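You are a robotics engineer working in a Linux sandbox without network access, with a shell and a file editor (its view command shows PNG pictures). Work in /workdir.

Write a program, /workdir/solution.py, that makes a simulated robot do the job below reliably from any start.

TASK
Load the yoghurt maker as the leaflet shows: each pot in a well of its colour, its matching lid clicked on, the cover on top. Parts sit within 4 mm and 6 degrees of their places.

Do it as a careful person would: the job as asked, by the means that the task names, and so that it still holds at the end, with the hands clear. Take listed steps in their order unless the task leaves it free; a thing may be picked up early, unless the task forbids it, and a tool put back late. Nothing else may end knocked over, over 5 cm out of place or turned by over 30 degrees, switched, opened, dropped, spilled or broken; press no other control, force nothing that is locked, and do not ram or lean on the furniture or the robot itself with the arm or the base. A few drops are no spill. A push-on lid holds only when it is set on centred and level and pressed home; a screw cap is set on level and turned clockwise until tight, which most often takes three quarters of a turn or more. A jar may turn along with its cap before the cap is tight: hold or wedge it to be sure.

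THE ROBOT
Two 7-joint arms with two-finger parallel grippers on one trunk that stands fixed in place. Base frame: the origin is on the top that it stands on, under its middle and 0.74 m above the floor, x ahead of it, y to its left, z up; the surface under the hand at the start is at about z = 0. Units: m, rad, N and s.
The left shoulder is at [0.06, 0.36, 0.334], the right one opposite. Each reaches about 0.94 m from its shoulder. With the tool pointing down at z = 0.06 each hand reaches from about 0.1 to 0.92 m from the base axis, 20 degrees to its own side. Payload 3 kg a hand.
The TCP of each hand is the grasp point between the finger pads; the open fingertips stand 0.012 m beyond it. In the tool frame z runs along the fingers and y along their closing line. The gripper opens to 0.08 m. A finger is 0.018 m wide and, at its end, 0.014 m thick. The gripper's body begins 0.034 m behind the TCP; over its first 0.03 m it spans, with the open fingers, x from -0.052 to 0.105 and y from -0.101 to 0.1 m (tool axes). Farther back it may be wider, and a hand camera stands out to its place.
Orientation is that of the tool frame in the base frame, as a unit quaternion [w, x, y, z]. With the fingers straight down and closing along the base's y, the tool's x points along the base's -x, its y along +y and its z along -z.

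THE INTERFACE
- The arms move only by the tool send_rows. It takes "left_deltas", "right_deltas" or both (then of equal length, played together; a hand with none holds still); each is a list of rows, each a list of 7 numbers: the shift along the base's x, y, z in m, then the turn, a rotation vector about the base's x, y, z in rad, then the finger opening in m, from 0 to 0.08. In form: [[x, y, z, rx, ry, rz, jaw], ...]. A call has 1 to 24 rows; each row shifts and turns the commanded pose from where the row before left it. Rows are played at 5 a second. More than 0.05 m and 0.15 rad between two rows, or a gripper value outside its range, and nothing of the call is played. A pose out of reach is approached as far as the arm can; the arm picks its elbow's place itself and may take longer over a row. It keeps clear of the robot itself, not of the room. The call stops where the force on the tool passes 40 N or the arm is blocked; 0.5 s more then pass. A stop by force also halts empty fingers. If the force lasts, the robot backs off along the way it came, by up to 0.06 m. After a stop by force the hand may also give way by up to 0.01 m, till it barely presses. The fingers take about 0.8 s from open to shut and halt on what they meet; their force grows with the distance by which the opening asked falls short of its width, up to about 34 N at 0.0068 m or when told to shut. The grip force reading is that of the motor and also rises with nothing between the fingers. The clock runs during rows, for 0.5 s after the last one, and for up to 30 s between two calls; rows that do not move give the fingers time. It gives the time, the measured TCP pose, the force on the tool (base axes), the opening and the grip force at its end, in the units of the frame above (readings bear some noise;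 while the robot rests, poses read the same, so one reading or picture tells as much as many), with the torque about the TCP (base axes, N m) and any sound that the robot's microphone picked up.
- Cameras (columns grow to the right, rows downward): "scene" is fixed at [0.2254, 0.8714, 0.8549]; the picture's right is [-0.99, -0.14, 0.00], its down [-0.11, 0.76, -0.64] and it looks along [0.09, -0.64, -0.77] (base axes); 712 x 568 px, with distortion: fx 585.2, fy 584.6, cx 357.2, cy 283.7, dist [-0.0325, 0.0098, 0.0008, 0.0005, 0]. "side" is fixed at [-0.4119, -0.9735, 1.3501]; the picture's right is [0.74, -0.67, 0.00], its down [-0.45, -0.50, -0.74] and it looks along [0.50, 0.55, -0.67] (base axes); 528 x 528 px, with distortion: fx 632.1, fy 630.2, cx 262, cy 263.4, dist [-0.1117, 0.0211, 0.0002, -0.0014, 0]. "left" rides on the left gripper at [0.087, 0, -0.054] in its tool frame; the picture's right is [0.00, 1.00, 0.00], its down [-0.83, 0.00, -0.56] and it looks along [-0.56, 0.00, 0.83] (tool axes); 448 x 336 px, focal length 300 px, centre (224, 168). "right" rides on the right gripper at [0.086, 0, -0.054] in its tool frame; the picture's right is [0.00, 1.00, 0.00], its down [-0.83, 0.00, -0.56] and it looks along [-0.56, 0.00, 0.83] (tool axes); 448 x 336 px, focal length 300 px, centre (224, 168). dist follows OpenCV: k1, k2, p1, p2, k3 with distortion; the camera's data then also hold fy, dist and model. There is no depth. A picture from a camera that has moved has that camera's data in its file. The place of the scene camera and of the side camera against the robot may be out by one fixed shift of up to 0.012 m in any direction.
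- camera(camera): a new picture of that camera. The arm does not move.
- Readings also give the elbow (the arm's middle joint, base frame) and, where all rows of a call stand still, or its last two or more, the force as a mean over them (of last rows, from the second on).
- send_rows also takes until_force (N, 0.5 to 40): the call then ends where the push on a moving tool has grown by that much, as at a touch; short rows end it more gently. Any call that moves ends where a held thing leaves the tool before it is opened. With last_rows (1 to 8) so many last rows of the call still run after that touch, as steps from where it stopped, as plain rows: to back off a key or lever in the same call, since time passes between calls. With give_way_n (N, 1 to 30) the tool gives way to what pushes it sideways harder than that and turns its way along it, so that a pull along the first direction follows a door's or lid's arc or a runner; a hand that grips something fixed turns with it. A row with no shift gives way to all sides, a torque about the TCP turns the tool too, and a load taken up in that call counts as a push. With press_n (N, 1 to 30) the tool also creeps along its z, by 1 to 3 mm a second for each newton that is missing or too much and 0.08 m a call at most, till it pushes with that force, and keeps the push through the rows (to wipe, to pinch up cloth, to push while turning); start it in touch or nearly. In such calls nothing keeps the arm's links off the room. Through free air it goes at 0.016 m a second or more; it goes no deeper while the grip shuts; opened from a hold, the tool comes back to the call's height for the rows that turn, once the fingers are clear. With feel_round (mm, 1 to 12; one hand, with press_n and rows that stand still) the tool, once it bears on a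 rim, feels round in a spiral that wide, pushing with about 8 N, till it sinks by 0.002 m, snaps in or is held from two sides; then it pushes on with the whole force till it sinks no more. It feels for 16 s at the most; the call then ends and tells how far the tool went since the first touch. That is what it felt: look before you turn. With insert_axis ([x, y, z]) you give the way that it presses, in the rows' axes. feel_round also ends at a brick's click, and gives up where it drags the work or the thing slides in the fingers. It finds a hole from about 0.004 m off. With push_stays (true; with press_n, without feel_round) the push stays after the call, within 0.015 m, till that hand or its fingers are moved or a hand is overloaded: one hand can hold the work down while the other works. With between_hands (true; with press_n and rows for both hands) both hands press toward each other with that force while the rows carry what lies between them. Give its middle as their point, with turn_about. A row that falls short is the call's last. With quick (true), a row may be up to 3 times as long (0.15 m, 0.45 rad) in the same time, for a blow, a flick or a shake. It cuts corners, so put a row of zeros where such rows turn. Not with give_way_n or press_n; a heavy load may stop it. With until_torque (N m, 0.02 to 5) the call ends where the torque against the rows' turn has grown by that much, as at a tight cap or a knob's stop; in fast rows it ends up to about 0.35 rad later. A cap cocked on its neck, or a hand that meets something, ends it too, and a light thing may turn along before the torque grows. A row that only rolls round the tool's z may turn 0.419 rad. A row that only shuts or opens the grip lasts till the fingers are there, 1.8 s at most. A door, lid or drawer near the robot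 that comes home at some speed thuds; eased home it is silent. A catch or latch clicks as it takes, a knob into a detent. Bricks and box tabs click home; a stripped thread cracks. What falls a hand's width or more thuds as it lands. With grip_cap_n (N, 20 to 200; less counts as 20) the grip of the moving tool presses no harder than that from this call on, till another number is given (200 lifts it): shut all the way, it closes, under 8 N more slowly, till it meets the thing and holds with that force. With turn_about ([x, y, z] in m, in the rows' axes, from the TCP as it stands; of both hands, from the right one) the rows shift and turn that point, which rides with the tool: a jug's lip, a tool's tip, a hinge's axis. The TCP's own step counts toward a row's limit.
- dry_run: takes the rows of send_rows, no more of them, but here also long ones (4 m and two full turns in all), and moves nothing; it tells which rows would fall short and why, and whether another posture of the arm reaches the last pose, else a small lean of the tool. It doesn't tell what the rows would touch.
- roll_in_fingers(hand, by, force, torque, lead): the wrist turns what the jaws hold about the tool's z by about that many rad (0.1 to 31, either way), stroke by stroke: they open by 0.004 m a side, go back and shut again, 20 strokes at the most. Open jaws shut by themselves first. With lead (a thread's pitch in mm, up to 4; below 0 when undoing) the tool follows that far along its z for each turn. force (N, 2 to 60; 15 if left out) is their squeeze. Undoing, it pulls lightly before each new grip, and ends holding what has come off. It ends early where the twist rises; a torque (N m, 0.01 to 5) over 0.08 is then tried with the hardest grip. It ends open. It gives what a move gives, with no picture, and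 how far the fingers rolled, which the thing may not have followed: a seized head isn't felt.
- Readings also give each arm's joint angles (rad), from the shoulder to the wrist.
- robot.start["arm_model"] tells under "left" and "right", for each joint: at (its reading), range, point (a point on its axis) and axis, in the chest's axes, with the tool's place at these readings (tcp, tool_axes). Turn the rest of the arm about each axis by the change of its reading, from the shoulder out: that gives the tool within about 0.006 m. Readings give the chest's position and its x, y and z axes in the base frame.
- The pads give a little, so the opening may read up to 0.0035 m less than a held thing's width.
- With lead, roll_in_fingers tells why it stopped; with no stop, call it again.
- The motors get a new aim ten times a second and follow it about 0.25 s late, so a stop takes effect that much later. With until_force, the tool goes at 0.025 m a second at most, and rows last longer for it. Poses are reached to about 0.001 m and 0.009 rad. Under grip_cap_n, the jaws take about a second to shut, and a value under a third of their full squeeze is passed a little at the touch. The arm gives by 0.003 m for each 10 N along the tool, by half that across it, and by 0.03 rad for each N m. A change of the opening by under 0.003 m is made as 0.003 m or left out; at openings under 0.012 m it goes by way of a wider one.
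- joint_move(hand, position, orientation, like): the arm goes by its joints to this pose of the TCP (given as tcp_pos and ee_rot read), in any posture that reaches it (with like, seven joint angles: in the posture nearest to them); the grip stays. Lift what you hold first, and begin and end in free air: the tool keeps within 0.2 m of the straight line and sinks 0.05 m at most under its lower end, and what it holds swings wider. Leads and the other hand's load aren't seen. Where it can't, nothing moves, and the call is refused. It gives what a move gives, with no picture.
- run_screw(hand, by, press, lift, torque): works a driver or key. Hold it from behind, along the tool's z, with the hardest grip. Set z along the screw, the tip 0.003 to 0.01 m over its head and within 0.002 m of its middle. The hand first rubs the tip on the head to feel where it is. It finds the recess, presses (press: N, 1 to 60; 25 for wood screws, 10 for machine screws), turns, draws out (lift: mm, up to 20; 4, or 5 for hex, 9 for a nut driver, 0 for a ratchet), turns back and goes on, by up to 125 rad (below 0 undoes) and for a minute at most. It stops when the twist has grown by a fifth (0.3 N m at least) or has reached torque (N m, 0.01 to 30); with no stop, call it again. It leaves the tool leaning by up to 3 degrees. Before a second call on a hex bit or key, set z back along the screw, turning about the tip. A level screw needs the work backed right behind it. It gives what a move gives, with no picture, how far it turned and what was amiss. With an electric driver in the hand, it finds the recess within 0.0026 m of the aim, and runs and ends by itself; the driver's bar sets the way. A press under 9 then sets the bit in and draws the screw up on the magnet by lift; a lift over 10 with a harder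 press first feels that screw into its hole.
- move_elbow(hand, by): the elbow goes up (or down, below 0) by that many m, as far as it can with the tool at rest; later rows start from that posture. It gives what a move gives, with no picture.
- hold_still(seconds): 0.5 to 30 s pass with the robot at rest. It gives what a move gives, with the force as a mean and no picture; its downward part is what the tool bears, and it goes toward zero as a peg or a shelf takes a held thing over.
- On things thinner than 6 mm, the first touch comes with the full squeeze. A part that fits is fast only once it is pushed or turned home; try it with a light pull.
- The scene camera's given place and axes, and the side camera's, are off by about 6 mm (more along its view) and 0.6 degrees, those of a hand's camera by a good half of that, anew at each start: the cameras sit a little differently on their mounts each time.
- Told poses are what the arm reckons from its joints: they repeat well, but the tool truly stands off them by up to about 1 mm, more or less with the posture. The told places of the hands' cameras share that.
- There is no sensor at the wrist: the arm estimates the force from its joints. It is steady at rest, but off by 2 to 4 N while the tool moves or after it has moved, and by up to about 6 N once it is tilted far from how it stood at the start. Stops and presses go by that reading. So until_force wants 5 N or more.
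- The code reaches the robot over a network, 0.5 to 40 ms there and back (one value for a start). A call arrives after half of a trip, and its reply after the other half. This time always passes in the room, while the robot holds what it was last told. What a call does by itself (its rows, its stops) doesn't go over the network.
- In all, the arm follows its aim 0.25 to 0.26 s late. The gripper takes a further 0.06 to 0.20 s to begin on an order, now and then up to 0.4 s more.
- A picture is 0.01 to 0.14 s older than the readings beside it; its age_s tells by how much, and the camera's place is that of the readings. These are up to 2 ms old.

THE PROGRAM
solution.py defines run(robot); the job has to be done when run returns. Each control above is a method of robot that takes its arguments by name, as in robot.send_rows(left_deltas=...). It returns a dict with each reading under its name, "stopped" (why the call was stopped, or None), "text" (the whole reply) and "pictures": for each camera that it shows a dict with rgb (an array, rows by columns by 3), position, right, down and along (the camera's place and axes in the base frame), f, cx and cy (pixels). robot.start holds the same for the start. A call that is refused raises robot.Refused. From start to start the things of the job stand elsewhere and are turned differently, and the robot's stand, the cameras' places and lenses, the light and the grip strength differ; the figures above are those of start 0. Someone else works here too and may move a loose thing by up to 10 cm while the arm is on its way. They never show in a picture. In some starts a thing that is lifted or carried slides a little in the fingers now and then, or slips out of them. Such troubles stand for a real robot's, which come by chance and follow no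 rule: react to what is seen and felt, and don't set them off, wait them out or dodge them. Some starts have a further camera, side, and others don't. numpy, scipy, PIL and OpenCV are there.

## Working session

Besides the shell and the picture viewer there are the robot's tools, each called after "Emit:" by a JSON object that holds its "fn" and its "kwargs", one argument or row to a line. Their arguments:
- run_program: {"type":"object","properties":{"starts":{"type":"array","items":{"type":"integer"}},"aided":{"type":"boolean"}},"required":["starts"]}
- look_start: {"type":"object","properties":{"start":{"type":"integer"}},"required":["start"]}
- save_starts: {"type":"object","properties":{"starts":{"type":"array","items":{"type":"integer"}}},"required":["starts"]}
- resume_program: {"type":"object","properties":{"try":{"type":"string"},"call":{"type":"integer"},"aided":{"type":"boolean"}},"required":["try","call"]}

Start 0 reads:
time: 0.0
left_tcp_pos: [0.5166, 0.4288, 0.3494]
left_ee_rot: [0.001, 0.0, 1.0, 0.0]
left_wrist_force: [0.0, 0.0, 0.0]
left_moment: [0.0, 0.0, 0.0]
left_gripper_width: 0.08
left_finger_force: 0.1
left_joint angles: [-0.176, -0.272, 0.026, 2.323, 0.007, 1.089, -0.155]
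left_elbow: [0.0548, 0.357, 0.6609]
right_tcp_pos: [0.6941, -0.3601, 0.2407]
right_ee_rot: [0.0, 0.0, 1.0, 0.0]
right_wrist_force: [0.0, 0.0, 0.0]
right_moment: [0.0, 0.0, 0.0]
right_gripper_width: 0.08
right_finger_force: 0.1
right_joint angles: [0.012, 0.349, -0.014, 1.84, 0.005, 0.955, -0.003]
right_elbow: [0.2461, -0.359, 0.6029]
chest position: [0.0001, -0.0002, 0.3342]
chest axes: [[1.0, 0.0, 0.0], [0.0, 1.0, 0.0], [0.0, 0.0, 1.0]]
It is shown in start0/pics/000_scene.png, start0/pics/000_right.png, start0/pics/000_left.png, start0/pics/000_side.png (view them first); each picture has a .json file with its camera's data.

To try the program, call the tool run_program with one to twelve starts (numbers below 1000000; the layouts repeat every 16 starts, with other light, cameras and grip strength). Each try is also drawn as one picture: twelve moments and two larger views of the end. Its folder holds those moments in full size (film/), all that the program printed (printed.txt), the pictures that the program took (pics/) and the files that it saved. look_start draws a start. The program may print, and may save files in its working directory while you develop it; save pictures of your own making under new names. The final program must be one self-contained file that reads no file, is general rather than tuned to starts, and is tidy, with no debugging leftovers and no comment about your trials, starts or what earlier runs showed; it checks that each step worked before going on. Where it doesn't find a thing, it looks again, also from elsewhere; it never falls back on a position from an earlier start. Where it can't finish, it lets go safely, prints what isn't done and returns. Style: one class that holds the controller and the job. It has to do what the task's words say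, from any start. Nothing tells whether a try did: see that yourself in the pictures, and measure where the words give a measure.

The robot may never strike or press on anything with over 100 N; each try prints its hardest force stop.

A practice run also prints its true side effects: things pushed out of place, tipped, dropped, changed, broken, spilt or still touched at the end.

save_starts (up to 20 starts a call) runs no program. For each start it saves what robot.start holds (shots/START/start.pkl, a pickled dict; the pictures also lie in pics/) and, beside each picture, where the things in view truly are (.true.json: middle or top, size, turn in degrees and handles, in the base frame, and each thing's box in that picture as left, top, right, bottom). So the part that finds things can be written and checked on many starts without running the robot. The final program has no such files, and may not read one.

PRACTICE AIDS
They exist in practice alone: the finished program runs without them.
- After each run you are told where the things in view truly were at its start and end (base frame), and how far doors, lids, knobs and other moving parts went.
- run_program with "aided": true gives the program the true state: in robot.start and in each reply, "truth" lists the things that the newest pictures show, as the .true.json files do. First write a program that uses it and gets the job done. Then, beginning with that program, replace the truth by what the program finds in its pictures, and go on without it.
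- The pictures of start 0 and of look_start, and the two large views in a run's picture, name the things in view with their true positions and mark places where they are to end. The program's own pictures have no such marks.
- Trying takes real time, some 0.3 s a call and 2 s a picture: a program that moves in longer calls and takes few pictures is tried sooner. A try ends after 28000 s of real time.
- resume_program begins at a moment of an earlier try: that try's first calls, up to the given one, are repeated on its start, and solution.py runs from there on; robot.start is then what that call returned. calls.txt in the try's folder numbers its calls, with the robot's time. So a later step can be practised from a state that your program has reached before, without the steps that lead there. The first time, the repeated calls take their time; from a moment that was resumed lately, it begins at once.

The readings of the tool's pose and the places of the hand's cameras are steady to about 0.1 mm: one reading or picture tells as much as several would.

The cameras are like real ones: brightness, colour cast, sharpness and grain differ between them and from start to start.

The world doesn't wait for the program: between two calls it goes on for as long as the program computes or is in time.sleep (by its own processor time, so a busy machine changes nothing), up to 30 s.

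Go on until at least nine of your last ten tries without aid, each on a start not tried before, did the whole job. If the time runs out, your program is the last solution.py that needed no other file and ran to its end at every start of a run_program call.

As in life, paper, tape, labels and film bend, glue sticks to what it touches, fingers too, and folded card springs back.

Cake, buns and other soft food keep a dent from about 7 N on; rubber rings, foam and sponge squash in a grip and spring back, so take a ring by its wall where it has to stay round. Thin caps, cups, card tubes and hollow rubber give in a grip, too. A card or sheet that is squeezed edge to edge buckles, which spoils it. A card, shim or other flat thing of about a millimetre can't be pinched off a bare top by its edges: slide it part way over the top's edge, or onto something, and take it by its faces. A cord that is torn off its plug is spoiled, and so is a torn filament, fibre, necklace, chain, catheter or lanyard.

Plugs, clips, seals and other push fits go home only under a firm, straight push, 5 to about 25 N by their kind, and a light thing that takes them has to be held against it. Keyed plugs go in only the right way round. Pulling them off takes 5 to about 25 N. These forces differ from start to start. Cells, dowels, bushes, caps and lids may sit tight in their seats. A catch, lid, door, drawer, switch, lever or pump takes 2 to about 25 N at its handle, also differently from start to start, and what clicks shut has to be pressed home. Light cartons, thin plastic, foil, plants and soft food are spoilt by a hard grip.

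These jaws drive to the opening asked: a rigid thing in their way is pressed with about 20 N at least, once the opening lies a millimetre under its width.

```bash
cd /workdir; ls -laR . | head -50; cat start0/pics/*.json; nproc; free -g; python3 -V; pip list 2>/dev/null
```

```text
.:
total 16
drwxr-xr-x  4 agent agent 4096 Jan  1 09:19 .
drwxr-xr-x 22 root  root  4096 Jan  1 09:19 ..
drwxr-xr-x  2 agent agent 4096 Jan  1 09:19 pics
drwxr-xr-x  3 agent agent 4096 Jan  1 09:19 start0

./pics:
total 8
drwxr-xr-x 2 agent agent 4096 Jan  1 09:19 .
drwxr-xr-x 4 agent agent 4096 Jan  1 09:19 ..

./start0:
total 12
drwxr-xr-x 3 agent agent 4096 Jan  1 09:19 .
drwxr-xr-x 4 agent agent 4096 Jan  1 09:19 ..
drwxr-xr-x 2 agent agent 4096 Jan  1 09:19 pics

./start0/pics:
total 1348
drwxr-xr-x 2 agent agent   4096 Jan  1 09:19 .
drwxr-xr-x 3 agent agent   4096 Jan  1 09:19 ..
-rw-r--r-- 1 agent agent    196 Jan  1  1970 000_left.json
-rw-r--r-- 1 agent agent 239427 Jan  1  1970 000_left.png
-rw-r--r-- 1 agent agent    192 Jan  1  1970 000_right.json
-rw-r--r-- 1 agent agent 173885 Jan  1  1970 000_right.png
-rw-r--r-- 1 agent agent    277 Jan  1  1970 000_scene.json
-rw-r--r-- 1 agent agent 493230 Jan  1  1970 000_scene.png
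-rw-r--r-- 1 agent agent    278 Jan  1  1970 000_side.json
-rw-r--r-- 1 agent agent 439737 Jan  1  1970 000_side.png
{"position": [0.4301, 0.4285, 0.4026], "right": [-0.0015, 1.0, -0.0005], "down": [0.8263, 0.0015, 0.5633], "along": [0.5633, 0.0004, -0.8264], "f": 299.5, "cx": 224.0, "cy": 168.0, "age_s": 0.049}{"position": [0.6089, -0.3598, 0.294], "right": [0.0, 1.0, -0.0006], "down": [0.8272, 0.0002, 0.562], "along": [0.5619, -0.0005, -0.8272], "f": 299.5, "cx": 224.0, "cy": 168.0, "age_s": 0.019}{"position": [0.2254, 0.8714, 0.8549], "right": [-0.9903, -0.1387, 0.0], "down": [-0.1064, 0.7599, -0.6413], "along": [0.0889, -0.6351, -0.7673], "f": 585.2, "cx": 357.2, "cy": 283.7, "fy": 584.6, "dist": [-0.0325, 0.0098, 0.0008, 0.0005, 0], "model": "radial", "age_s": 0.061}{"position": [-0.4119, -0.9735, 1.3501], "right": [0.7417, -0.6708, 0.0], "down": [-0.4519, -0.4997, -0.739], "along": [0.4957, 0.5481, -0.6737], "f": 632.1, "cx": 262.0, "cy": 263.4, "fy": 630.2, "dist": [-0.1117, 0.0211, 0.0002, -0.0014, 0], "model": "radial", "age_s": 0.061}2
               total        used        free      shared  buff/cache   available
Mem:               3           0           3           0           0           3
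Swap:              0           0           0
Python 3.13.15
```

View /workdir/start0/pics/000_scene.png

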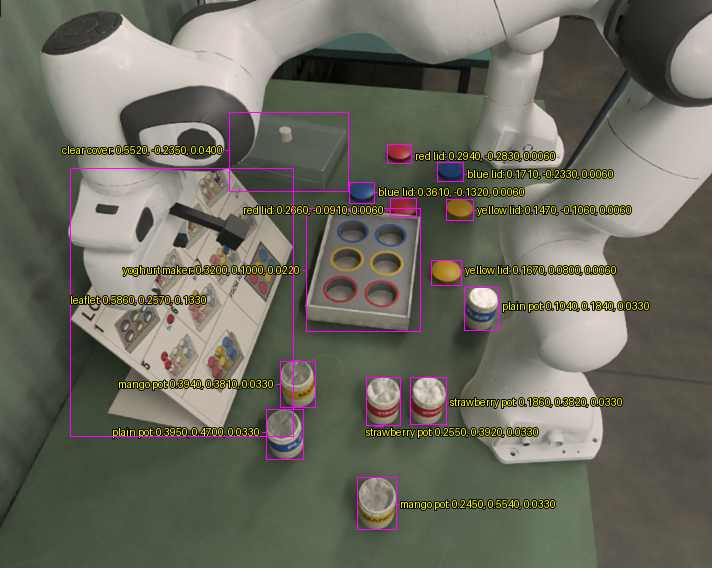

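View /workdir/start0/pics/000_right.png

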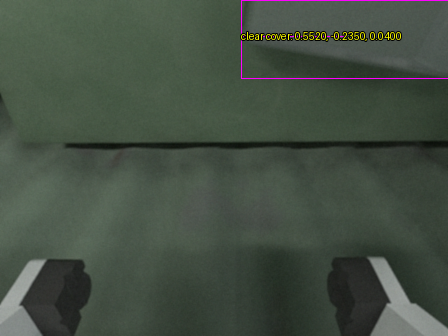

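View /workdir/start0/pics/000_left.png

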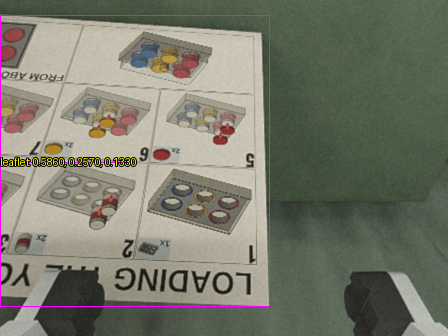

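View /workdir/start0/pics/000_side.png

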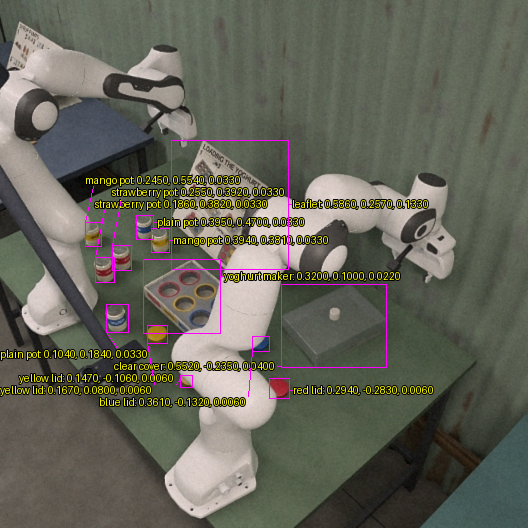

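Emit:
{"fn": "save_starts", "kwargs": {
  "starts": [0,1,2,3,4,5,6,7,8,9,10,11,12,13,14,15]
}}

```text
shots/0: start.pkl, pics/000_scene.true.json, pics/000_right.true.json, pics/000_left.true.json, pics/000_side.true.json
shots/1: start.pkl, pics/000_scene.true.json, pics/000_right.true.json, pics/000_left.true.json, pics/000_side.true.json
shots/2: start.pkl, pics/000_scene.true.json, pics/000_right.true.json, pics/000_left.true.json, pics/000_side.true.json
shots/3: start.pkl, pics/000_scene.true.json, pics/000_right.true.json, pics/000_left.true.json, pics/000_side.true.json
shots/4: start.pkl, pics/000_scene.true.json, pics/000_right.true.json, pics/000_left.true.json, pics/000_side.true.json
shots/5: start.pkl, pics/000_scene.true.json, pics/000_right.true.json, pics/000_left.true.json, pics/000_side.true.json
shots/6: start.pkl, pics/000_scene.true.json, pics/000_right.true.json, pics/000_left.true.json, pics/000_side.true.json
shots/7: start.pkl, pics/000_scene.true.json, pics/000_right.true.json, pics/000_left.true.json, pics/000_side.true.json
shots/8: start.pkl, pics/000_scene.true.json, pics/000_right.true.json, pics/000_left.true.json, pics/000_side.true.json
shots/9: start.pkl, pics/000_scene.true.json, pics/000_right.true.json, pics/000_left.true.json, pics/000_side.true.json
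shots/10: start.pkl, pics/000_scene.true.json, pics/000_right.true.json, pics/000_left.true.json, pics/000_side.true.json
shots/11: start.pkl, pics/000_scene.true.json, pics/000_right.true.json, pics/000_left.true.json, pics/000_side.true.json
shots/12: start.pkl, pics/000_scene.true.json, pics/000_right.true.json, pics/000_left.true.json, pics/000_side.true.json
shots/13: start.pkl, pics/000_scene.true.json, pics/000_right.true.json, pics/000_left.true.json, pics/000_side.true.json
shots/14: start.pkl, pics/000_scene.true.json, pics/000_right.true.json, pics/000_left.true.json, pics/000_side.true.json
shots/15: start.pkl, pics/000_scene.true.json, pics/000_right.true.json, pics/000_left.true.json, pics/000_side.true.json
```

```bash
cd /workdir; find shots | head -40; python3 -c "
import numpy, scipy, cv2, PIL; print(numpy.__version__, scipy.__version__, cv2.__version__, PIL.__version__)"; python3 -c "import matplotlib; print(matplotlib.__version__)"
```

```text
shots
shots/3
shots/3/start.pkl
shots/3/pics
shots/3/pics/000_scene.png
shots/3/pics/000_left.json
shots/3/pics/000_left.png
shots/3/pics/000_side.true.json
shots/3/pics/000_scene.json
shots/3/pics/000_scene.true.json
shots/3/pics/000_right.true.json
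shots/3/pics/000_right.png
shots/3/pics/000_left.true.json
shots/3/pics/000_side.json
shots/3/pics/000_right.json
shots/3/pics/000_side.png
shots/8
shots/8/start.pkl
shots/8/pics
shots/8/pics/000_scene.png
shots/8/pics/000_left.json
shots/8/pics/000_left.png
shots/8/pics/000_side.true.json
shots/8/pics/000_scene.json
shots/8/pics/000_scene.true.json
shots/8/pics/000_right.true.json
shots/8/pics/000_right.png
shots/8/pics/000_left.true.json
shots/8/pics/000_side.json
shots/8/pics/000_right.json
shots/8/pics/000_side.png
shots/5
shots/5/start.pkl
shots/5/pics
shots/5/pics/000_scene.png
shots/5/pics/000_left.json
shots/5/pics/000_left.png
shots/5/pics/000_side.true.json
shots/5/pics/000_scene.json
shots/5/pics/000_scene.true.json
2.3.5 1.16.1 4.12.0 12.3.0Traceback (most recent call last):
  File "<string>", line 1, in <module>
    import matplotlib; print(matplotlib.__version__)
    ^^^^^^^^^^^^^^^^^
ModuleNotFoundError: No module named 'matplotlib'
```

```bash
cd /workdir; cat shots/0/pics/000_scene.true.json; echo; python3 -c "
import pickle, numpy as np
d=pickle.load(open('shots/0/start.pkl','rb'))
for k,v in d.items():
    if k=='pictures':
        for c,p in v.items():
            print(c,{kk:(vv if kk!='rgb' else vv.shape) for kk,vv in p.items()})
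    else: print(k, repr(v))
"
python3 -c "
from PIL import Image
import numpy as np
for g in range(4):
    ims=[Image.open(f'shots/{i}/pics/000_scene.png').convert('RGB') for i in range(4*g,4*g+4)]
    print([i.size for i in ims])
    W=max(i.size[0] for i in ims);H=max(i.size[1] for i in ims)
    m=Image.new('RGB',(2*W,2*H))
    for k,i in enumerate(ims): m.paste(i,((k%2)*W,(k//2)*H))
    m.save(f'/tmp/scene{g}.png')
"
```

```text
{"time_s": 0.0, "things": [{"name": "yoghurt maker", "centre": [0.32, 0.1, 0.022], "size": [0.26, 0.184, 0.044], "yaw": -90.0, "tilt": 0, "foot_top_z": [0.0, 0.044], "box": [306, 208, 420, 331]}, {"name": "strawberry pot", "centre": [0.186, 0.382, 0.033], "size": [0.052, 0.052, 0.066], "yaw": -33.0, "tilt": 0, "foot_top_z": [0.0, 0.066], "box": [410, 377, 446, 424]}, {"name": "strawberry pot", "centre": [0.255, 0.392, 0.033], "size": [0.052, 0.052, 0.066], "yaw": 149.0, "tilt": 0, "foot_top_z": [0.0, 0.066], "box": [366, 377, 400, 425]}, {"name": "mango pot", "centre": [0.394, 0.381, 0.033], "size": [0.052, 0.052, 0.066], "yaw": 166.0, "tilt": 0, "foot_top_z": [0.0, 0.066], "box": [280, 361, 315, 407]}, {"name": "mango pot", "centre": [0.245, 0.554, 0.033], "size": [0.052, 0.052, 0.066], "yaw": -65.0, "tilt": 0, "foot_top_z": [0.0, 0.066], "box": [357, 477, 396, 529]}, {"name": "plain pot", "centre": [0.104, 0.184, 0.033], "size": [0.052, 0.052, 0.066], "yaw": 71.0, "tilt": 0, "foot_top_z": [0.0, 0.066], "box": [464, 287, 498, 330]}, {"name": "plain pot", "centre": [0.395, 0.47, 0.033], "size": [0.052, 0.052, 0.066], "yaw": -18.0, "tilt": 0, "foot_top_z": [0.0, 0.066], "box": [266, 409, 303, 459]}, {"name": "clear cover", "centre": [0.552, -0.235, 0.04], "size": [0.246, 0.17, 0.08], "yaw": 170.0, "tilt": 0, "foot_top_z": [0.0, 0.08], "box": [229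, 112, 348, 191]}, {"name": "red lid", "centre": [0.294, -0.283, 0.006], "size": [0.056, 0.056, 0.012], "yaw": 82.0, "tilt": 0, "foot_top_z": [0.0, 0.012], "box": [387, 144, 411, 163]}, {"name": "red lid", "centre": [0.266, -0.091, 0.006], "size": [0.056, 0.056, 0.012], "yaw": 169.0, "tilt": 0, "foot_top_z": [0.0, 0.012], "box": [390, 198, 416, 216]}, {"name": "yellow lid", "centre": [0.147, -0.106, 0.006], "size": [0.056, 0.056, 0.012], "yaw": -22.0, "tilt": 0, "foot_top_z": [0.0, 0.012], "box": [446, 199, 473, 220]}, {"name": "yellow lid", "centre": [0.167, 0.08, 0.006], "size": [0.056, 0.056, 0.012], "yaw": -49.0, "tilt": 0, "foot_top_z": [0.0, 0.012], "box": [431, 260, 461, 285]}, {"name": "blue lid", "centre": [0.171, -0.233, 0.006], "size": [0.056, 0.056, 0.012], "yaw": -63.0, "tilt": 0, "foot_top_z": [0.0, 0.012], "box": [437, 162, 463, 181]}, {"name": "blue lid", "centre": [0.361, -0.132, 0.006], "size": [0.056, 0.056, 0.012], "yaw": -97.0, "tilt": 0, "foot_top_z": [0.0, 0.012], "box": [349, 182, 374, 203]}, {"name": "leaflet", "centre": [0.586, 0.257, 0.133], "size": [0.42, 0.193, 0.265], "yaw": -93.0, "tilt": 0, "foot_top_z": [0.0, 0.265], "box": [70, 168, 293, 436]}]}
stopped None
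text 'time: 0.0\nleft_tcp_pos: [0.5166, 0.4288, 0.3494]\nleft_ee_rot: [0.001, 0.0, 1.0, 0.0]\nleft_wrist_force: [0.0, 0.0, 0.0]\nleft_moment: [0.0, 0.0, 0.0]\nleft_gripper_width: 0.08\nleft_finger_force: 0.1\nleft_joint angles: [-0.176, -0.272, 0.026, 2.323, 0.007, 1.089, -0.155]\nleft_elbow: [0.0548, 0.357, 0.6609]\nright_tcp_pos: [0.6941, -0.3601, 0.2407]\nright_ee_rot: [0.0, 0.0, 1.0, 0.0]\nright_wrist_force: [0.0, 0.0, 0.0]\nright_moment: [0.0, 0.0, 0.0]\nright_gripper_width: 0.08\nright_finger_force: 0.1\nright_joint angles: [0.012, 0.349, -0.014, 1.84, 0.005, 0.955, -0.003]\nright_elbow: [0.2461, -0.359, 0.6029]\nchest position: [0.0001, -0.0002, 0.3342]\nchest axes: [[1.0, 0.0, 0.0], [0.0, 1.0, 0.0], [0.0, 0.0, 1.0]]'
time 0.0
left_tcp_pos [0.5166, 0.4288, 0.3494]
left_ee_rot [0.001, 0.0, 1.0, 0.0]
left_wrist_force [0.0, 0.0, 0.0]
left_moment [0.0, 0.0, 0.0]
left_gripper_width 0.08
left_finger_force 0.1
left_joint angles [-0.176, -0.272, 0.026, 2.323, 0.007, 1.089, -0.155]
left_elbow [0.0548, 0.357, 0.6609]
right_tcp_pos [0.6941, -0.3601, 0.2407]
right_ee_rot [0.0, 0.0, 1.0, 0.0]
right_wrist_force [0.0, 0.0, 0.0]
right_moment [0.0, 0.0, 0.0]
right_gripper_width 0.08
right_finger_force 0.1
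right_joint angles [0.012, 0.349, -0.014, 1.84, 0.005, 0.955, -0.003]
right_elbow [0.2461, -0.359, 0.6029]
chest position [0.0001, -0.0002, 0.3342]
chest axes [[1.0, 0.0, 0.0], [0.0, 1.0, 0.0], [0.0, 0.0, 1.0]]
scene {'position': array([0.2254, 0.8714, 0.8549]), 'right': array([-0.9903, -0.1387,  0.    ]), 'down': array([-0.1064,  0.7599, -0.6413]), 'along': array([ 0.0889, -0.6351, -0.7673]), 'f': 585.2, 'cx': 357.2, 'cy': 283.7, 'fy': 584.6, 'dist': array([-0.0325,  0.0098,  0.0008,  0.0005,  0.    ]), 'model': 'radial', 'age_s': 0.061, 'rgb': (568, 712, 3)}
right {'position': array([ 0.6089, -0.3598,  0.294 ]), 'right': array([ 0.e+00,  1.e+00, -6.e-04]), 'down': array([8.272e-01, 2.000e-04, 5.620e-01]), 'along': array([ 5.619e-01, -5.000e-04, -8.272e-01]), 'f': 299.5, 'cx': 224.0, 'cy': 168.0, 'age_s': 0.019, 'rgb': (336, 448, 3)}
left {'position': array([0.4301, 0.4285, 0.4026]), 'right': array([-1.5e-03,  1.0e+00, -5.0e-04]), 'down': array([0.8263, 0.0015, 0.5633]), 'along': array([ 5.633e-01,  4.000e-04, -8.264e-01]), 'f': 299.5, 'cx': 224.0, 'cy': 168.0, 'age_s': 0.049, 'rgb': (336, 448, 3)}
side {'position': array([-0.4119, -0.9735,  1.3501]), 'right': array([ 0.7417, -0.6708,  0.    ]), 'down': array([-0.4519, -0.4997, -0.739 ]), 'along': array([ 0.4957,  0.5481, -0.6737]), 'f': 632.1, 'cx': 262.0, 'cy': 263.4, 'fy': 630.2, 'dist': array([-0.1117,  0.0211,  0.0002, -0.0014,  0.    ]), 'model': 'radial', 'age_s': 0.061, 'rgb': (528, 528, 3)}
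arm_model {'left': {'at': [-0.17698, -0.2714, 0.02566, 2.32234, 0.00785, 1.08961, -0.15533], 'range': [[-2.86234, 2.86234], [-1.72788, 1.72788], [-2.86234, 2.86234], [0.10472, 3.03687], [-2.86234, 2.86234], [-0.57596, 3.12414], [-3.64774, 2.07694]], 'point': [[0.06, 0.36, 0.0], [0.06, 0.36, 0.0], [-0.0234, 0.3451, 0.3045], [0.0552, 0.357, 0.3266], [0.4294, 0.4151, 0.2224], [0.4294, 0.4151, 0.2224], [0.5164, 0.4288, 0.1155]], 'axis': [[0.0, 0.0, -1.0], [-0.1761, 0.9844, 0.0], [0.264, 0.0472, -0.9634], [-0.1517, 0.9884, 0.0069], [-0.8762, -0.1377, 0.4619], [-0.1552, 0.9879, 0.0], [-0.001, -0.0002, 1.0]], 'slides': [False, False, False, False, False, False, False], 'tcp': [0.5165, 0.4288, 0.0155], 'tool_axes': [[-1.0, -0.0006, -0.001], [-0.0006, 1.0, 0.0002], [0.001, 0.0002, -1.0]]}, 'right': {'at': [0.01187, 0.34872, -0.01326, 1.83958, 0.00593, 0.95382, -0.00314], 'range': [[-2.86234, 2.86234], [-1.72788, 1.72788], [-2.86234, 2.86234], [0.10472, 3.03687], [-2.86234, 2.86234], [-0.57596, 3.12414], [-3.64774, 2.07694]], 'point': [[0.06, -0.36, 0.0], [0.06, -0.36, 0.0], [0.168, -0.3587, 0.297], [0.2455, -0.3589, 0.2688], [0.6064, -0.3598, 0.1137], [0.6064, -0.3598, 0.1137], [0.6943, -0.3601, 0.0067]], 'axis': [[0.0, 0.0, 1.0], [-0.0118, 0.9999, 0.0], [0.3417, 0.004, 0.9398], [0.0006, 1.0, -0.0045], [0.8153, -0.0031, -0.579], [0.004, 1.0, 0.0003], [-0.0006, 0.0003, -1.0]], 'slides': [False, False, False, False, False, False, False], 'tcp': [0.6942, -0.3601, -0.0933], 'tool_axes': [[-1.0, 0.0008, 0.0006], [0.0008, 1.0, 0.0003], [-0.0006, 0.0003, -1.0]]}}
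[(712, 568), (712, 568), (712, 568), (712, 568)]
[(712, 568), (712, 568), (712, 568), (712, 568)]
[(712, 568), (712, 568), (712, 568), (712, 568)]
[(712, 568), (712, 568), (712, 568), (712, 568)]
```

View /tmp/scene0.png

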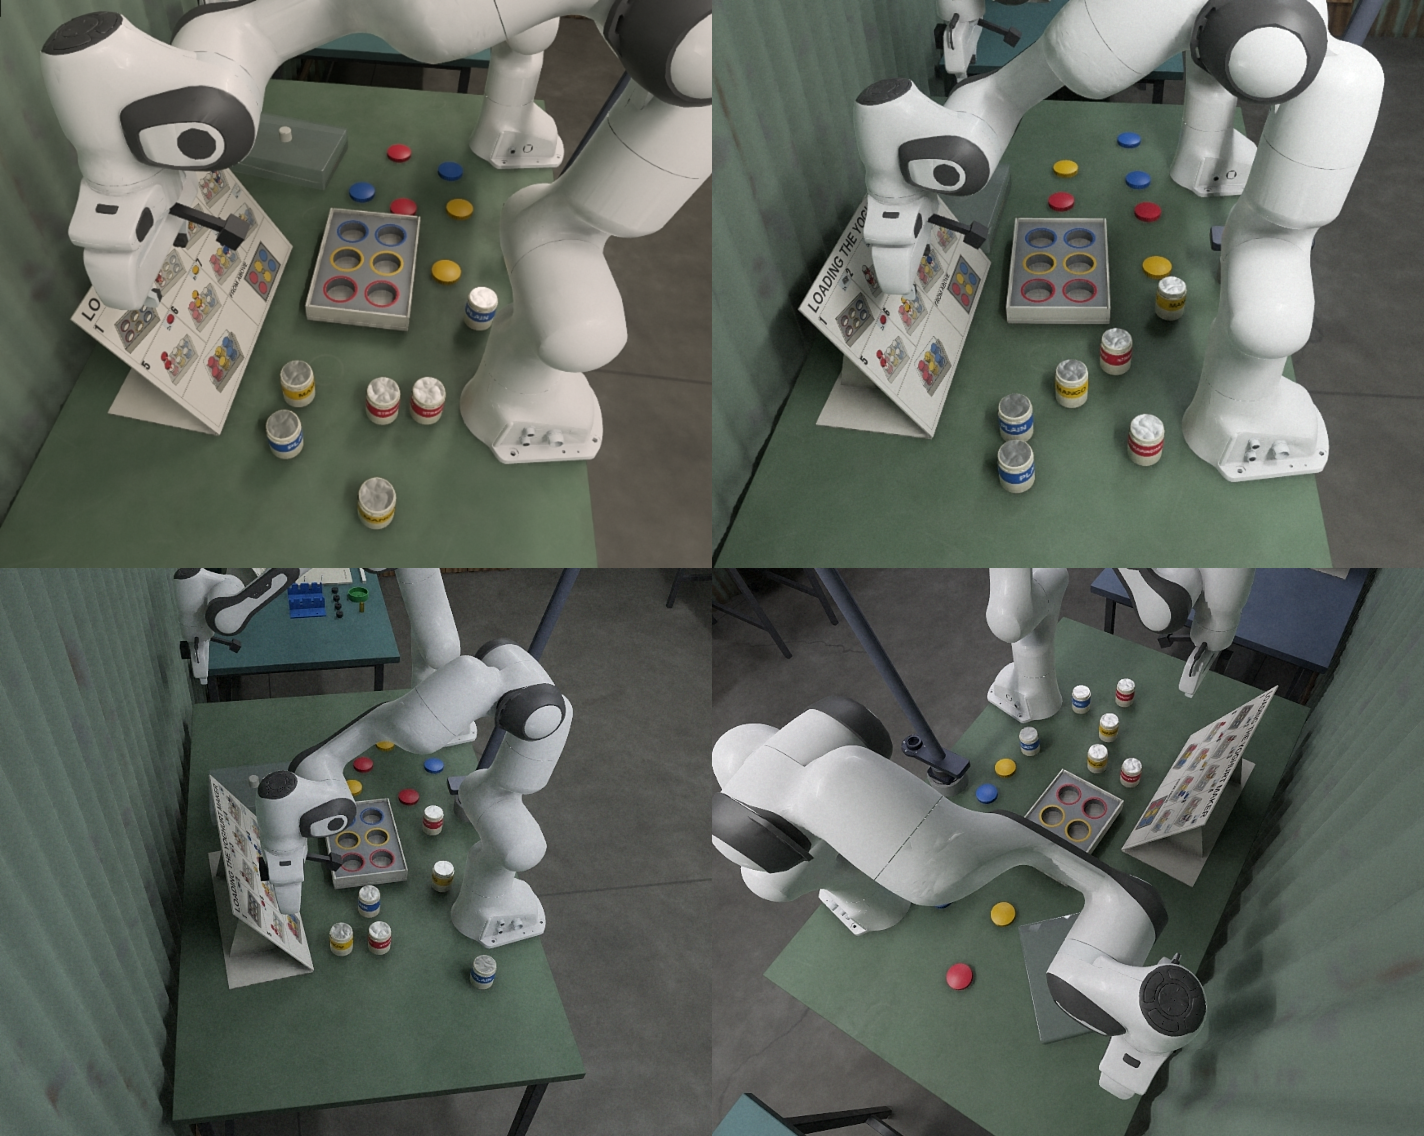

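```bash
cd /workdir; python3 -c "
import json,glob,pickle,numpy as np
for s in range(16):
    T={}
    for f in glob.glob(f'shots/{s}/pics/*.true.json'):
        for t in json.load(open(f))['things']:
            T[(t['name'],tuple(t['centre']))]=t
    d=pickle.load(open(f'shots/{s}/start.pkl','rb'))
    print('== start',s,d['left_tcp_pos'],d['left_ee_rot'],d['right_tcp_pos'],d['right_ee_rot'],list(d['pictures']),d['pictures']['scene']['position'],d['chest position'], d['arm_model']['left']['point'][0])
    for nm in ['maker','leaflet','cover']:
        print('  ',[(t['name'],t['centre'],t['size'],t['yaw']) for k,t in sorted(T.items()) if nm in k[0]])
    for nm in ['pot','lid']:
        print('  ',nm,[(t['name'][0],*t['centre'][:2]) for k,t in sorted(T.items()) if k[0].endswith(nm)], set(tuple(t['size']) for k,t in T.items() if k[0].endswith(nm)))
    o=[k for k in T if not any(n in k[0] for n in ['maker','leaflet','cover','pot','lid'])]
    if o: print('  other',o)
"
```

```text
== start 0 [0.5166, 0.4288, 0.3494] [0.001, 0.0, 1.0, 0.0] [0.6941, -0.3601, 0.2407] [0.0, 0.0, 1.0, 0.0] ['scene', 'right', 'left', 'side'] [0.2254 0.8714 0.8549] [0.0001, -0.0002, 0.3342] [0.06, 0.36, 0.0]
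   [('yoghurt maker', [0.32, 0.1, 0.022], [0.26, 0.184, 0.044], -90.0)]
   [('leaflet', [0.586, 0.257, 0.133], [0.42, 0.193, 0.265], -93.0)]
   [('clear cover', [0.552, -0.235, 0.04], [0.246, 0.17, 0.08], 170.0)]
   pot [('m', 0.245, 0.554), ('m', 0.394, 0.381), ('p', 0.104, 0.184), ('p', 0.395, 0.47), ('s', 0.186, 0.382), ('s', 0.255, 0.392)] {(0.052, 0.052, 0.066)}
   lid [('b', 0.171, -0.233), ('b', 0.361, -0.132), ('r', 0.266, -0.091), ('r', 0.294, -0.283), ('y', 0.147, -0.106), ('y', 0.167, 0.08)] {(0.056, 0.056, 0.012)}
== start 1 [0.5352, 0.2929, 0.2521] [0.0, -0.001, 1.0, 0.0] [0.5504, -0.2347, 0.3035] [-0.001, -0.001, 1.0, 0.0] ['scene', 'right', 'left', 'side'] [0.2592 1.0813 0.9541] [-0.0, 0.0002, 0.334] [0.06, 0.36, 0.0]
   [('yoghurt maker', [0.353, 0.019, 0.022], [0.26, 0.184, 0.044], -86.0)]
   [('leaflet', [0.601, 0.195, 0.133], [0.42, 0.193, 0.265], -94.0)]
   [('clear cover', [0.577, -0.169, 0.04], [0.246, 0.17, 0.08], -93.0)]
   pot [('m', 0.144, 0.1), ('m', 0.309, 0.311), ('p', 0.379, 0.472), ('p', 0.39, 0.387), ('s', 0.191, 0.412), ('s', 0.24, 0.236)] {(0.052, 0.052, 0.066)}
   lid [('b', 0.203, -0.314), ('b', 0.226, -0.482), ('r', 0.182, -0.196), ('r', 0.369, -0.219), ('y', 0.165, -0.016), ('y', 0.369, -0.347)] {(0.056, 0.056, 0.012)}
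== start 2 [0.5083, 0.4396, 0.2701] [0.0, 0.0, 1.0, 0.0] [0.6946, -0.36, 0.2697] [0.001, 0.0, 1.0, 0.0] ['scene', 'right', 'left', 'side'] [0.4902 1.3979 1.4102] [0.0001, -0.0, 0.3342] [0.06, 0.36, 0.0]
   [('yoghurt maker', [0.315, 0.104, 0.022], [0.26, 0.184, 0.044], -88.0)]
   [('leaflet', [0.592, 0.274, 0.133], [0.42, 0.193, 0.265], -83.0)]
   [('clear cover', [0.585, -0.112, 0.04], [0.246, 0.17, 0.08], -178.0)]
   pot [('m', 0.134, 0.252), ('m', 0.401, 0.411), ('p', 0.099, 0.536), ('p', 0.324, 0.309), ('s', 0.122, 0.059), ('s', 0.315, 0.418)] {(0.052, 0.052, 0.066)}
   lid [('b', 0.07, -0.187), ('b', 0.388, -0.269), ('r', 0.164, -0.065), ('r', 0.273, -0.215), ('y', 0.196, -0.302), ('y', 0.316, -0.121)] {(0.056, 0.056, 0.012)}
== start 3 [0.4923, 0.3809, 0.2706] [0.001, -0.001, 1.0, 0.0] [0.6943, -0.3602, 0.2702] [0.0, 0.0, 1.0, 0.0] ['scene', 'right', 'left', 'side'] [ 0.6467 -0.4799  1.0424] [-0.0001, 0.0001, 0.334] [0.06, 0.36, 0.0]
   [('yoghurt maker', [0.345, 0.019, 0.022], [0.26, 0.184, 0.044], -93.0)]
   [('leaflet', [0.596, 0.243, 0.133], [0.42, 0.193, 0.265], -91.0)]
   [('clear cover', [0.533, -0.298, 0.04], [0.246, 0.17, 0.08], 133.0)]
   pot [('m', 0.301, 0.344), ('m', 0.323, 0.234), ('p', 0.134, 0.196), ('p', 0.184, 0.399), ('s', 0.283, 0.483), ('s', 0.421, 0.236)] {(0.052, 0.052, 0.066)}
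   lid [('b', 0.113, 0.012), ('b', 0.18, -0.281), ('r', 0.326, -0.414), ('r', 0.53, -0.046), ('y', 0.111, 0.105), ('y', 0.332, -0.247)] {(0.056, 0.056, 0.012)}
== start 4 [0.525, 0.2325, 0.2732] [0.0, -0.001, 1.0, 0.0] [0.5345, -0.1862, 0.315] [0.0, -0.001, 1.0, 0.0] ['scene', 'right', 'left', 'side'] [ 0.1119 -0.8819  0.7152] [-0.0, 0.0001, 0.334] [0.06, 0.36, 0.0]
   [('yoghurt maker', [0.239, 0.016, 0.022], [0.26, 0.184, 0.044], 180.0)]
   [('leaflet', [0.617, 0.191, 0.133], [0.42, 0.193, 0.265], -81.0)]
   [('clear cover', [0.541, -0.354, 0.04], [0.246, 0.17, 0.08], 124.0)]
   pot [('m', 0.28, 0.288), ('m', 0.287, 0.491), ('p', 0.41, 0.162), ('p', 0.413, 0.349), ('s', 0.182, 0.249), ('s', 0.288, 0.188)] {(0.052, 0.052, 0.066)}
   lid [('b', 0.059, -0.215), ('b', 0.506, -0.133), ('r', 0.261, -0.451), ('r', 0.333, -0.18), ('y', 0.193, -0.16), ('y', 0.334, -0.271)] {(0.056, 0.056, 0.012)}
== start 5 [0.3397, 0.5114, 0.2722] [0.0, -0.001, 1.0, 0.0] [0.5637, 0.0573, 0.2627] [0.0, -0.001, 1.0, 0.0] ['scene', 'right', 'left', 'side'] [ 0.582  -0.985   0.9298] [0.0, -0.0, 0.3341] [0.06, 0.36, 0.0]
   [('yoghurt maker', [0.242, 0.134, 0.022], [0.26, 0.184, 0.044], -1.0)]
   [('leaflet', [0.625, 0.273, 0.133], [0.42, 0.193, 0.265], -85.0)]
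   [('clear cover', [0.58, -0.121, 0.04], [0.246, 0.17, 0.08], 150.0)]
   pot [('m', 0.209, 0.344), ('m', 0.379, 0.508), ('p', 0.271, 0.499), ('p', 0.456, 0.332), ('s', 0.156, 0.486), ('s', 0.311, 0.351)] {(0.052, 0.052, 0.066)}
   lid [('b', 0.112, -0.027), ('b', 0.352, -0.238), ('r', 0.158, -0.138), ('r', 0.29, -0.356), ('y', 0.349, -0.127), ('y', 0.349, -0.042)] {(0.056, 0.056, 0.012)}
== start 6 [0.5575, -0.0498, 0.3331] [0.0, -0.001, 1.0, 0.0] [0.4409, -0.4567, 0.274] [0.0, 0.0, 1.0, 0.0] ['scene', 'right', 'left', 'side'] [0.4062 0.5678 0.683 ] [-0.0001, -0.0, 0.334] [0.06, 0.36, 0.0]
   [('yoghurt maker', [0.35, -0.152, 0.022], [0.26, 0.184, 0.044], 83.0)]
   [('leaflet', [0.604, -0.021, 0.133], [0.42, 0.193, 0.265], -89.0)]
   [('clear cover', [0.538, -0.472, 0.04], [0.246, 0.17, 0.08], 104.0)]
   pot [('m', 0.167, 0.014), ('m', 0.361, 0.035), ('p', 0.105, 0.173), ('p', 0.253, 0.033), ('s', 0.129, -0.185), ('s', 0.303, 0.138)] {(0.052, 0.052, 0.066)}
   lid [('b', 0.269, -0.495), ('b', 0.314, -0.695), ('r', 0.342, -0.582), ('r', 0.343, -0.409), ('y', 0.1, -0.639), ('y', 0.191, -0.64)] {(0.056, 0.056, 0.012)}
== start 7 [0.67, 0.1716, 0.3168] [0.0, 0.0, 1.0, 0.0] [0.5152, -0.3279, 0.279] [0.0, 0.0, 1.0, 0.0] ['scene', 'right', 'left', 'side'] [0.5056 0.7954 0.7403] [0.0, -0.0001, 0.3341] [0.06, 0.36, 0.0]
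   [('yoghurt maker', [0.33, -0.121, 0.022], [0.26, 0.184, 0.044], -89.0)]
   [('leaflet', [0.614, 0.09, 0.133], [0.42, 0.193, 0.265], -79.0)]
   [('clear cover', [0.581, -0.409, 0.04], [0.246, 0.17, 0.08], 116.0)]
   pot [('m', 0.282, 0.29), ('m', 0.342, 0.203), ('p', 0.125, 0.026), ('p', 0.369, 0.338), ('s', 0.169, 0.114), ('s', 0.367, 0.116)] {(0.052, 0.052, 0.066)}
   lid [('b', 0.031, -0.202), ('b', 0.502, -0.193), ('r', 0.136, -0.07), ('r', 0.235, -0.406), ('y', 0.091, -0.483), ('y', 0.137, -0.181)] {(0.056, 0.056, 0.012)}
== start 8 [0.3794, 0.4261, 0.2648] [0.0, 0.0, 1.0, 0.0] [0.4847, 0.0207, 0.2507] [0.0, 0.0, 1.0, 0.0] ['scene', 'right', 'left', 'side'] [-0.5333  0.9867  0.9495] [0.0001, 0.0, 0.3339] [0.06, 0.36, 0.0]
   [('yoghurt maker', [0.352, 0.211, 0.022], [0.26, 0.184, 0.044], -86.0)]
   [('leaflet', [0.584, 0.428, 0.133], [0.42, 0.193, 0.265], -85.0)]
   [('clear cover', [0.481, -0.131, 0.04], [0.246, 0.17, 0.08], -57.0)]
   pot [('m', 0.195, 0.653), ('m', 0.303, 0.587), ('p', 0.182, 0.556), ('p', 0.397, 0.439), ('s', 0.241, 0.409), ('s', 0.402, 0.652)] {(0.052, 0.052, 0.066)}
   lid [('b', 0.137, 0.017), ('b', 0.267, -0.089), ('r', 0.252, -0.18), ('r', 0.556, 0.125), ('y', 0.136, 0.142), ('y', 0.19, -0.285)] {(0.056, 0.056, 0.012)}
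== start 9 [0.5855, 0.13, 0.2706] [0.0, 0.0, 1.0, 0.0] [0.5298, -0.3322, 0.2871] [0.0, 0.0, 1.0, 0.0] ['scene', 'right', 'left', 'side'] [0.4121 0.7413 0.7488] [0.0001, 0.0001, 0.334] [0.06, 0.36, 0.0]
   [('yoghurt maker', [0.32, 0.0, 0.022], [0.26, 0.184, 0.044], -90.0)]
   [('leaflet', [0.591, 0.213, 0.133], [0.42, 0.193, 0.265], -95.0)]
   [('clear cover', [0.566, -0.376, 0.04], [0.246, 0.17, 0.08], -156.0)]
   pot [('m', 0.325, 0.23), ('m', 0.427, 0.195), ('p', 0.127, 0.153), ('p', 0.257, 0.333), ('s', 0.135, -0.009), ('s', 0.195, 0.24)] {(0.052, 0.052, 0.066)}
   lid [('b', 0.269, -0.519), ('b', 0.353, -0.357), ('r', 0.159, -0.279), ('r', 0.351, -0.208), ('y', 0.114, -0.108), ('y', 0.241, -0.21)] {(0.056, 0.056, 0.012)}
== start 10 [0.5739, 0.3235, 0.2968] [0.0, 0.0, 1.0, 0.0] [0.4994, -0.238, 0.2595] [0.0, 0.0, 1.0, 0.0] ['scene', 'right', 'left', 'side'] [-8.700e-02  2.000e-04  8.787e-01] [0.0002, -0.0001, 0.3341] [0.06, 0.36, 0.0]
   [('yoghurt maker', [0.23, -0.014, 0.022], [0.26, 0.184, 0.044], 171.0)]
   [('leaflet', [0.58, 0.206, 0.133], [0.42, 0.193, 0.265], -88.0)]
   [('clear cover', [0.615, -0.297, 0.04], [0.246, 0.17, 0.08], 112.0)]
   pot [('m', 0.168, 0.22), ('m', 0.406, 0.447), ('p', 0.31, 0.34), ('p', 0.396, 0.255), ('s', 0.185, 0.309), ('s', 0.289, 0.232)] {(0.052, 0.052, 0.066)}
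   lid [('b', 0.113, -0.177), ('b', 0.395, -0.448), ('r', 0.187, -0.421), ('r', 0.358, -0.22), ('y', 0.261, -0.275), ('y', 0.402, -0.331)] {(0.056, 0.056, 0.012)}
== start 11 [0.5174, 0.2798, 0.2924] [0.0, 0.0, 1.0, 0.0] [0.6942, -0.36, 0.2924] [0.0, 0.0, 1.0, 0.0] ['scene', 'right', 'left', 'side'] [ 0.3413 -0.863   0.7836] [0.0001, -0.0, 0.3341] [0.06, 0.36, 0.0]
   [('yoghurt maker', [0.359, -0.008, 0.022], [0.26, 0.184, 0.044], -90.0)]
   [('leaflet', [0.614, 0.11, 0.133], [0.42, 0.193, 0.265], -79.0)]
   [('clear cover', [0.577, -0.314, 0.04], [0.246, 0.17, 0.08], -116.0)]
   pot [('m', 0.12, 0.024), ('m', 0.337, 0.309), ('p', 0.103, 0.237), ('p', 0.429, 0.393), ('s', 0.263, 0.464), ('s', 0.4, 0.198)] {(0.052, 0.052, 0.066)}
   lid [('b', 0.275, -0.434), ('b', 0.38, -0.271), ('r', 0.159, -0.187), ('r', 0.266, -0.222), ('y', 0.196, -0.084), ('y', 0.223, -0.325)] {(0.056, 0.056, 0.012)}
== start 12 [0.4114, 0.4684, 0.3026] [0.0, 0.0, 1.0, 0.001] [0.6944, -0.3601, 0.2404] [0.0, 0.0, 1.0, 0.0] ['scene', 'right', 'left', 'side'] [ 0.6693 -0.4291  1.0048] [0.0003, -0.0002, 0.3341] [0.06, 0.36, 0.0]
   [('yoghurt maker', [0.342, 0.195, 0.022], [0.26, 0.184, 0.044], 92.0)]
   [('leaflet', [0.611, 0.264, 0.133], [0.42, 0.193, 0.265], -92.0)]
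   [('clear cover', [0.599, -0.114, 0.04], [0.246, 0.17, 0.08], 173.0)]
   pot [('m', 0.141, 0.253), ('m', 0.299, 0.413), ('p', 0.099, 0.557), ('p', 0.432, 0.411), ('s', 0.171, 0.462), ('s', 0.366, 0.554)] {(0.052, 0.052, 0.066)}
   lid [('b', 0.192, -0.155), ('b', 0.323, -0.028), ('r', 0.065, -0.121), ('r', 0.142, 0.15), ('y', 0.138, 0.049), ('y', 0.383, -0.228)] {(0.056, 0.056, 0.012)}
== start 13 [0.558, 0.0456, 0.2592] [0.0, 0.0, 1.0, 0.0] [0.5659, -0.4004, 0.3438] [0.0, 0.0, 1.0, 0.0] ['scene', 'right', 'left', 'side'] [ 0.2752 -0.8809  0.8654] [-0.0001, 0.0001, 0.334] [0.06, 0.36, 0.0]
   [('yoghurt maker', [0.315, -0.088, 0.022], [0.26, 0.184, 0.044], -89.0)]
   [('leaflet', [0.615, 0.095, 0.133], [0.42, 0.193, 0.265], -92.0)]
   [('clear cover', [0.566, -0.358, 0.04], [0.246, 0.17, 0.08], 119.0)]
   pot [('m', 0.133, 0.011), ('m', 0.253, 0.208), ('p', 0.206, 0.104), ('p', 0.26, 0.345), ('s', 0.147, 0.19), ('s', 0.461, 0.12)] {(0.052, 0.052, 0.066)}
   lid [('b', 0.152, -0.248), ('b', 0.373, -0.295), ('r', 0.222, -0.363), ('r', 0.285, -0.581), ('y', 0.151, -0.147), ('y', 0.377, -0.491)] {(0.056, 0.056, 0.012)}
== start 14 [0.4157, 0.5276, 0.3043] [0.0, 0.0, 1.0, 0.0] [0.5954, 0.1005, 0.3055] [0.0, 0.0, 1.0, 0.0] ['scene', 'right', 'left', 'side'] [0.1201 1.0716 0.7358] [-0.0002, -0.0001, 0.3341] [0.06, 0.36, 0.0]
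   [('yoghurt maker', [0.36, 0.174, 0.022], [0.26, 0.184, 0.044], -92.0)]
   [('leaflet', [0.611, 0.324, 0.133], [0.42, 0.193, 0.265], -98.0)]
   [('clear cover', [0.524, -0.158, 0.04], [0.246, 0.17, 0.08], -73.0)]
   pot [('m', 0.322, 0.571), ('m', 0.337, 0.465), ('p', 0.245, 0.69), ('p', 0.439, 0.514), ('s', 0.08, 0.535), ('s', 0.188, 0.609)] {(0.052, 0.052, 0.066)}
   lid [('b', 0.091, -0.189), ('b', 0.167, 0.012), ('r', 0.245, -0.178), ('r', 0.285, -0.008), ('y', 0.072, 0.151), ('y', 0.204, 0.192)] {(0.056, 0.056, 0.012)}
== start 15 [0.4483, 0.3349, 0.3087] [0.001, 0.001, 1.0, 0.0] [0.6947, -0.3601, 0.2408] [0.0, 0.0, 1.0, 0.0] ['scene', 'right', 'left', 'side'] [-0.3221 -0.7372  1.1866] [-0.0001, 0.0, 0.334] [0.06, 0.36, 0.0]
   [('yoghurt maker', [0.35, 0.026, 0.022], [0.26, 0.184, 0.044], -86.0)]
   [('leaflet', [0.582, 0.219, 0.133], [0.42, 0.193, 0.265], -91.0)]
   [('clear cover', [0.59, -0.292, 0.04], [0.246, 0.17, 0.08], -48.0)]
   pot [('m', 0.237, 0.348), ('m', 0.389, 0.367), ('p', 0.178, 0.407), ('p', 0.421, 0.265), ('s', 0.182, 0.15), ('s', 0.339, 0.272)] {(0.052, 0.052, 0.066)}
   lid [('b', 0.032, -0.17), ('b', 0.336, -0.242), ('r', 0.136, 0.032), ('r', 0.239, -0.422), ('y', 0.106, -0.073), ('y', 0.347, -0.511)] {(0.056, 0.056, 0.012)}
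```

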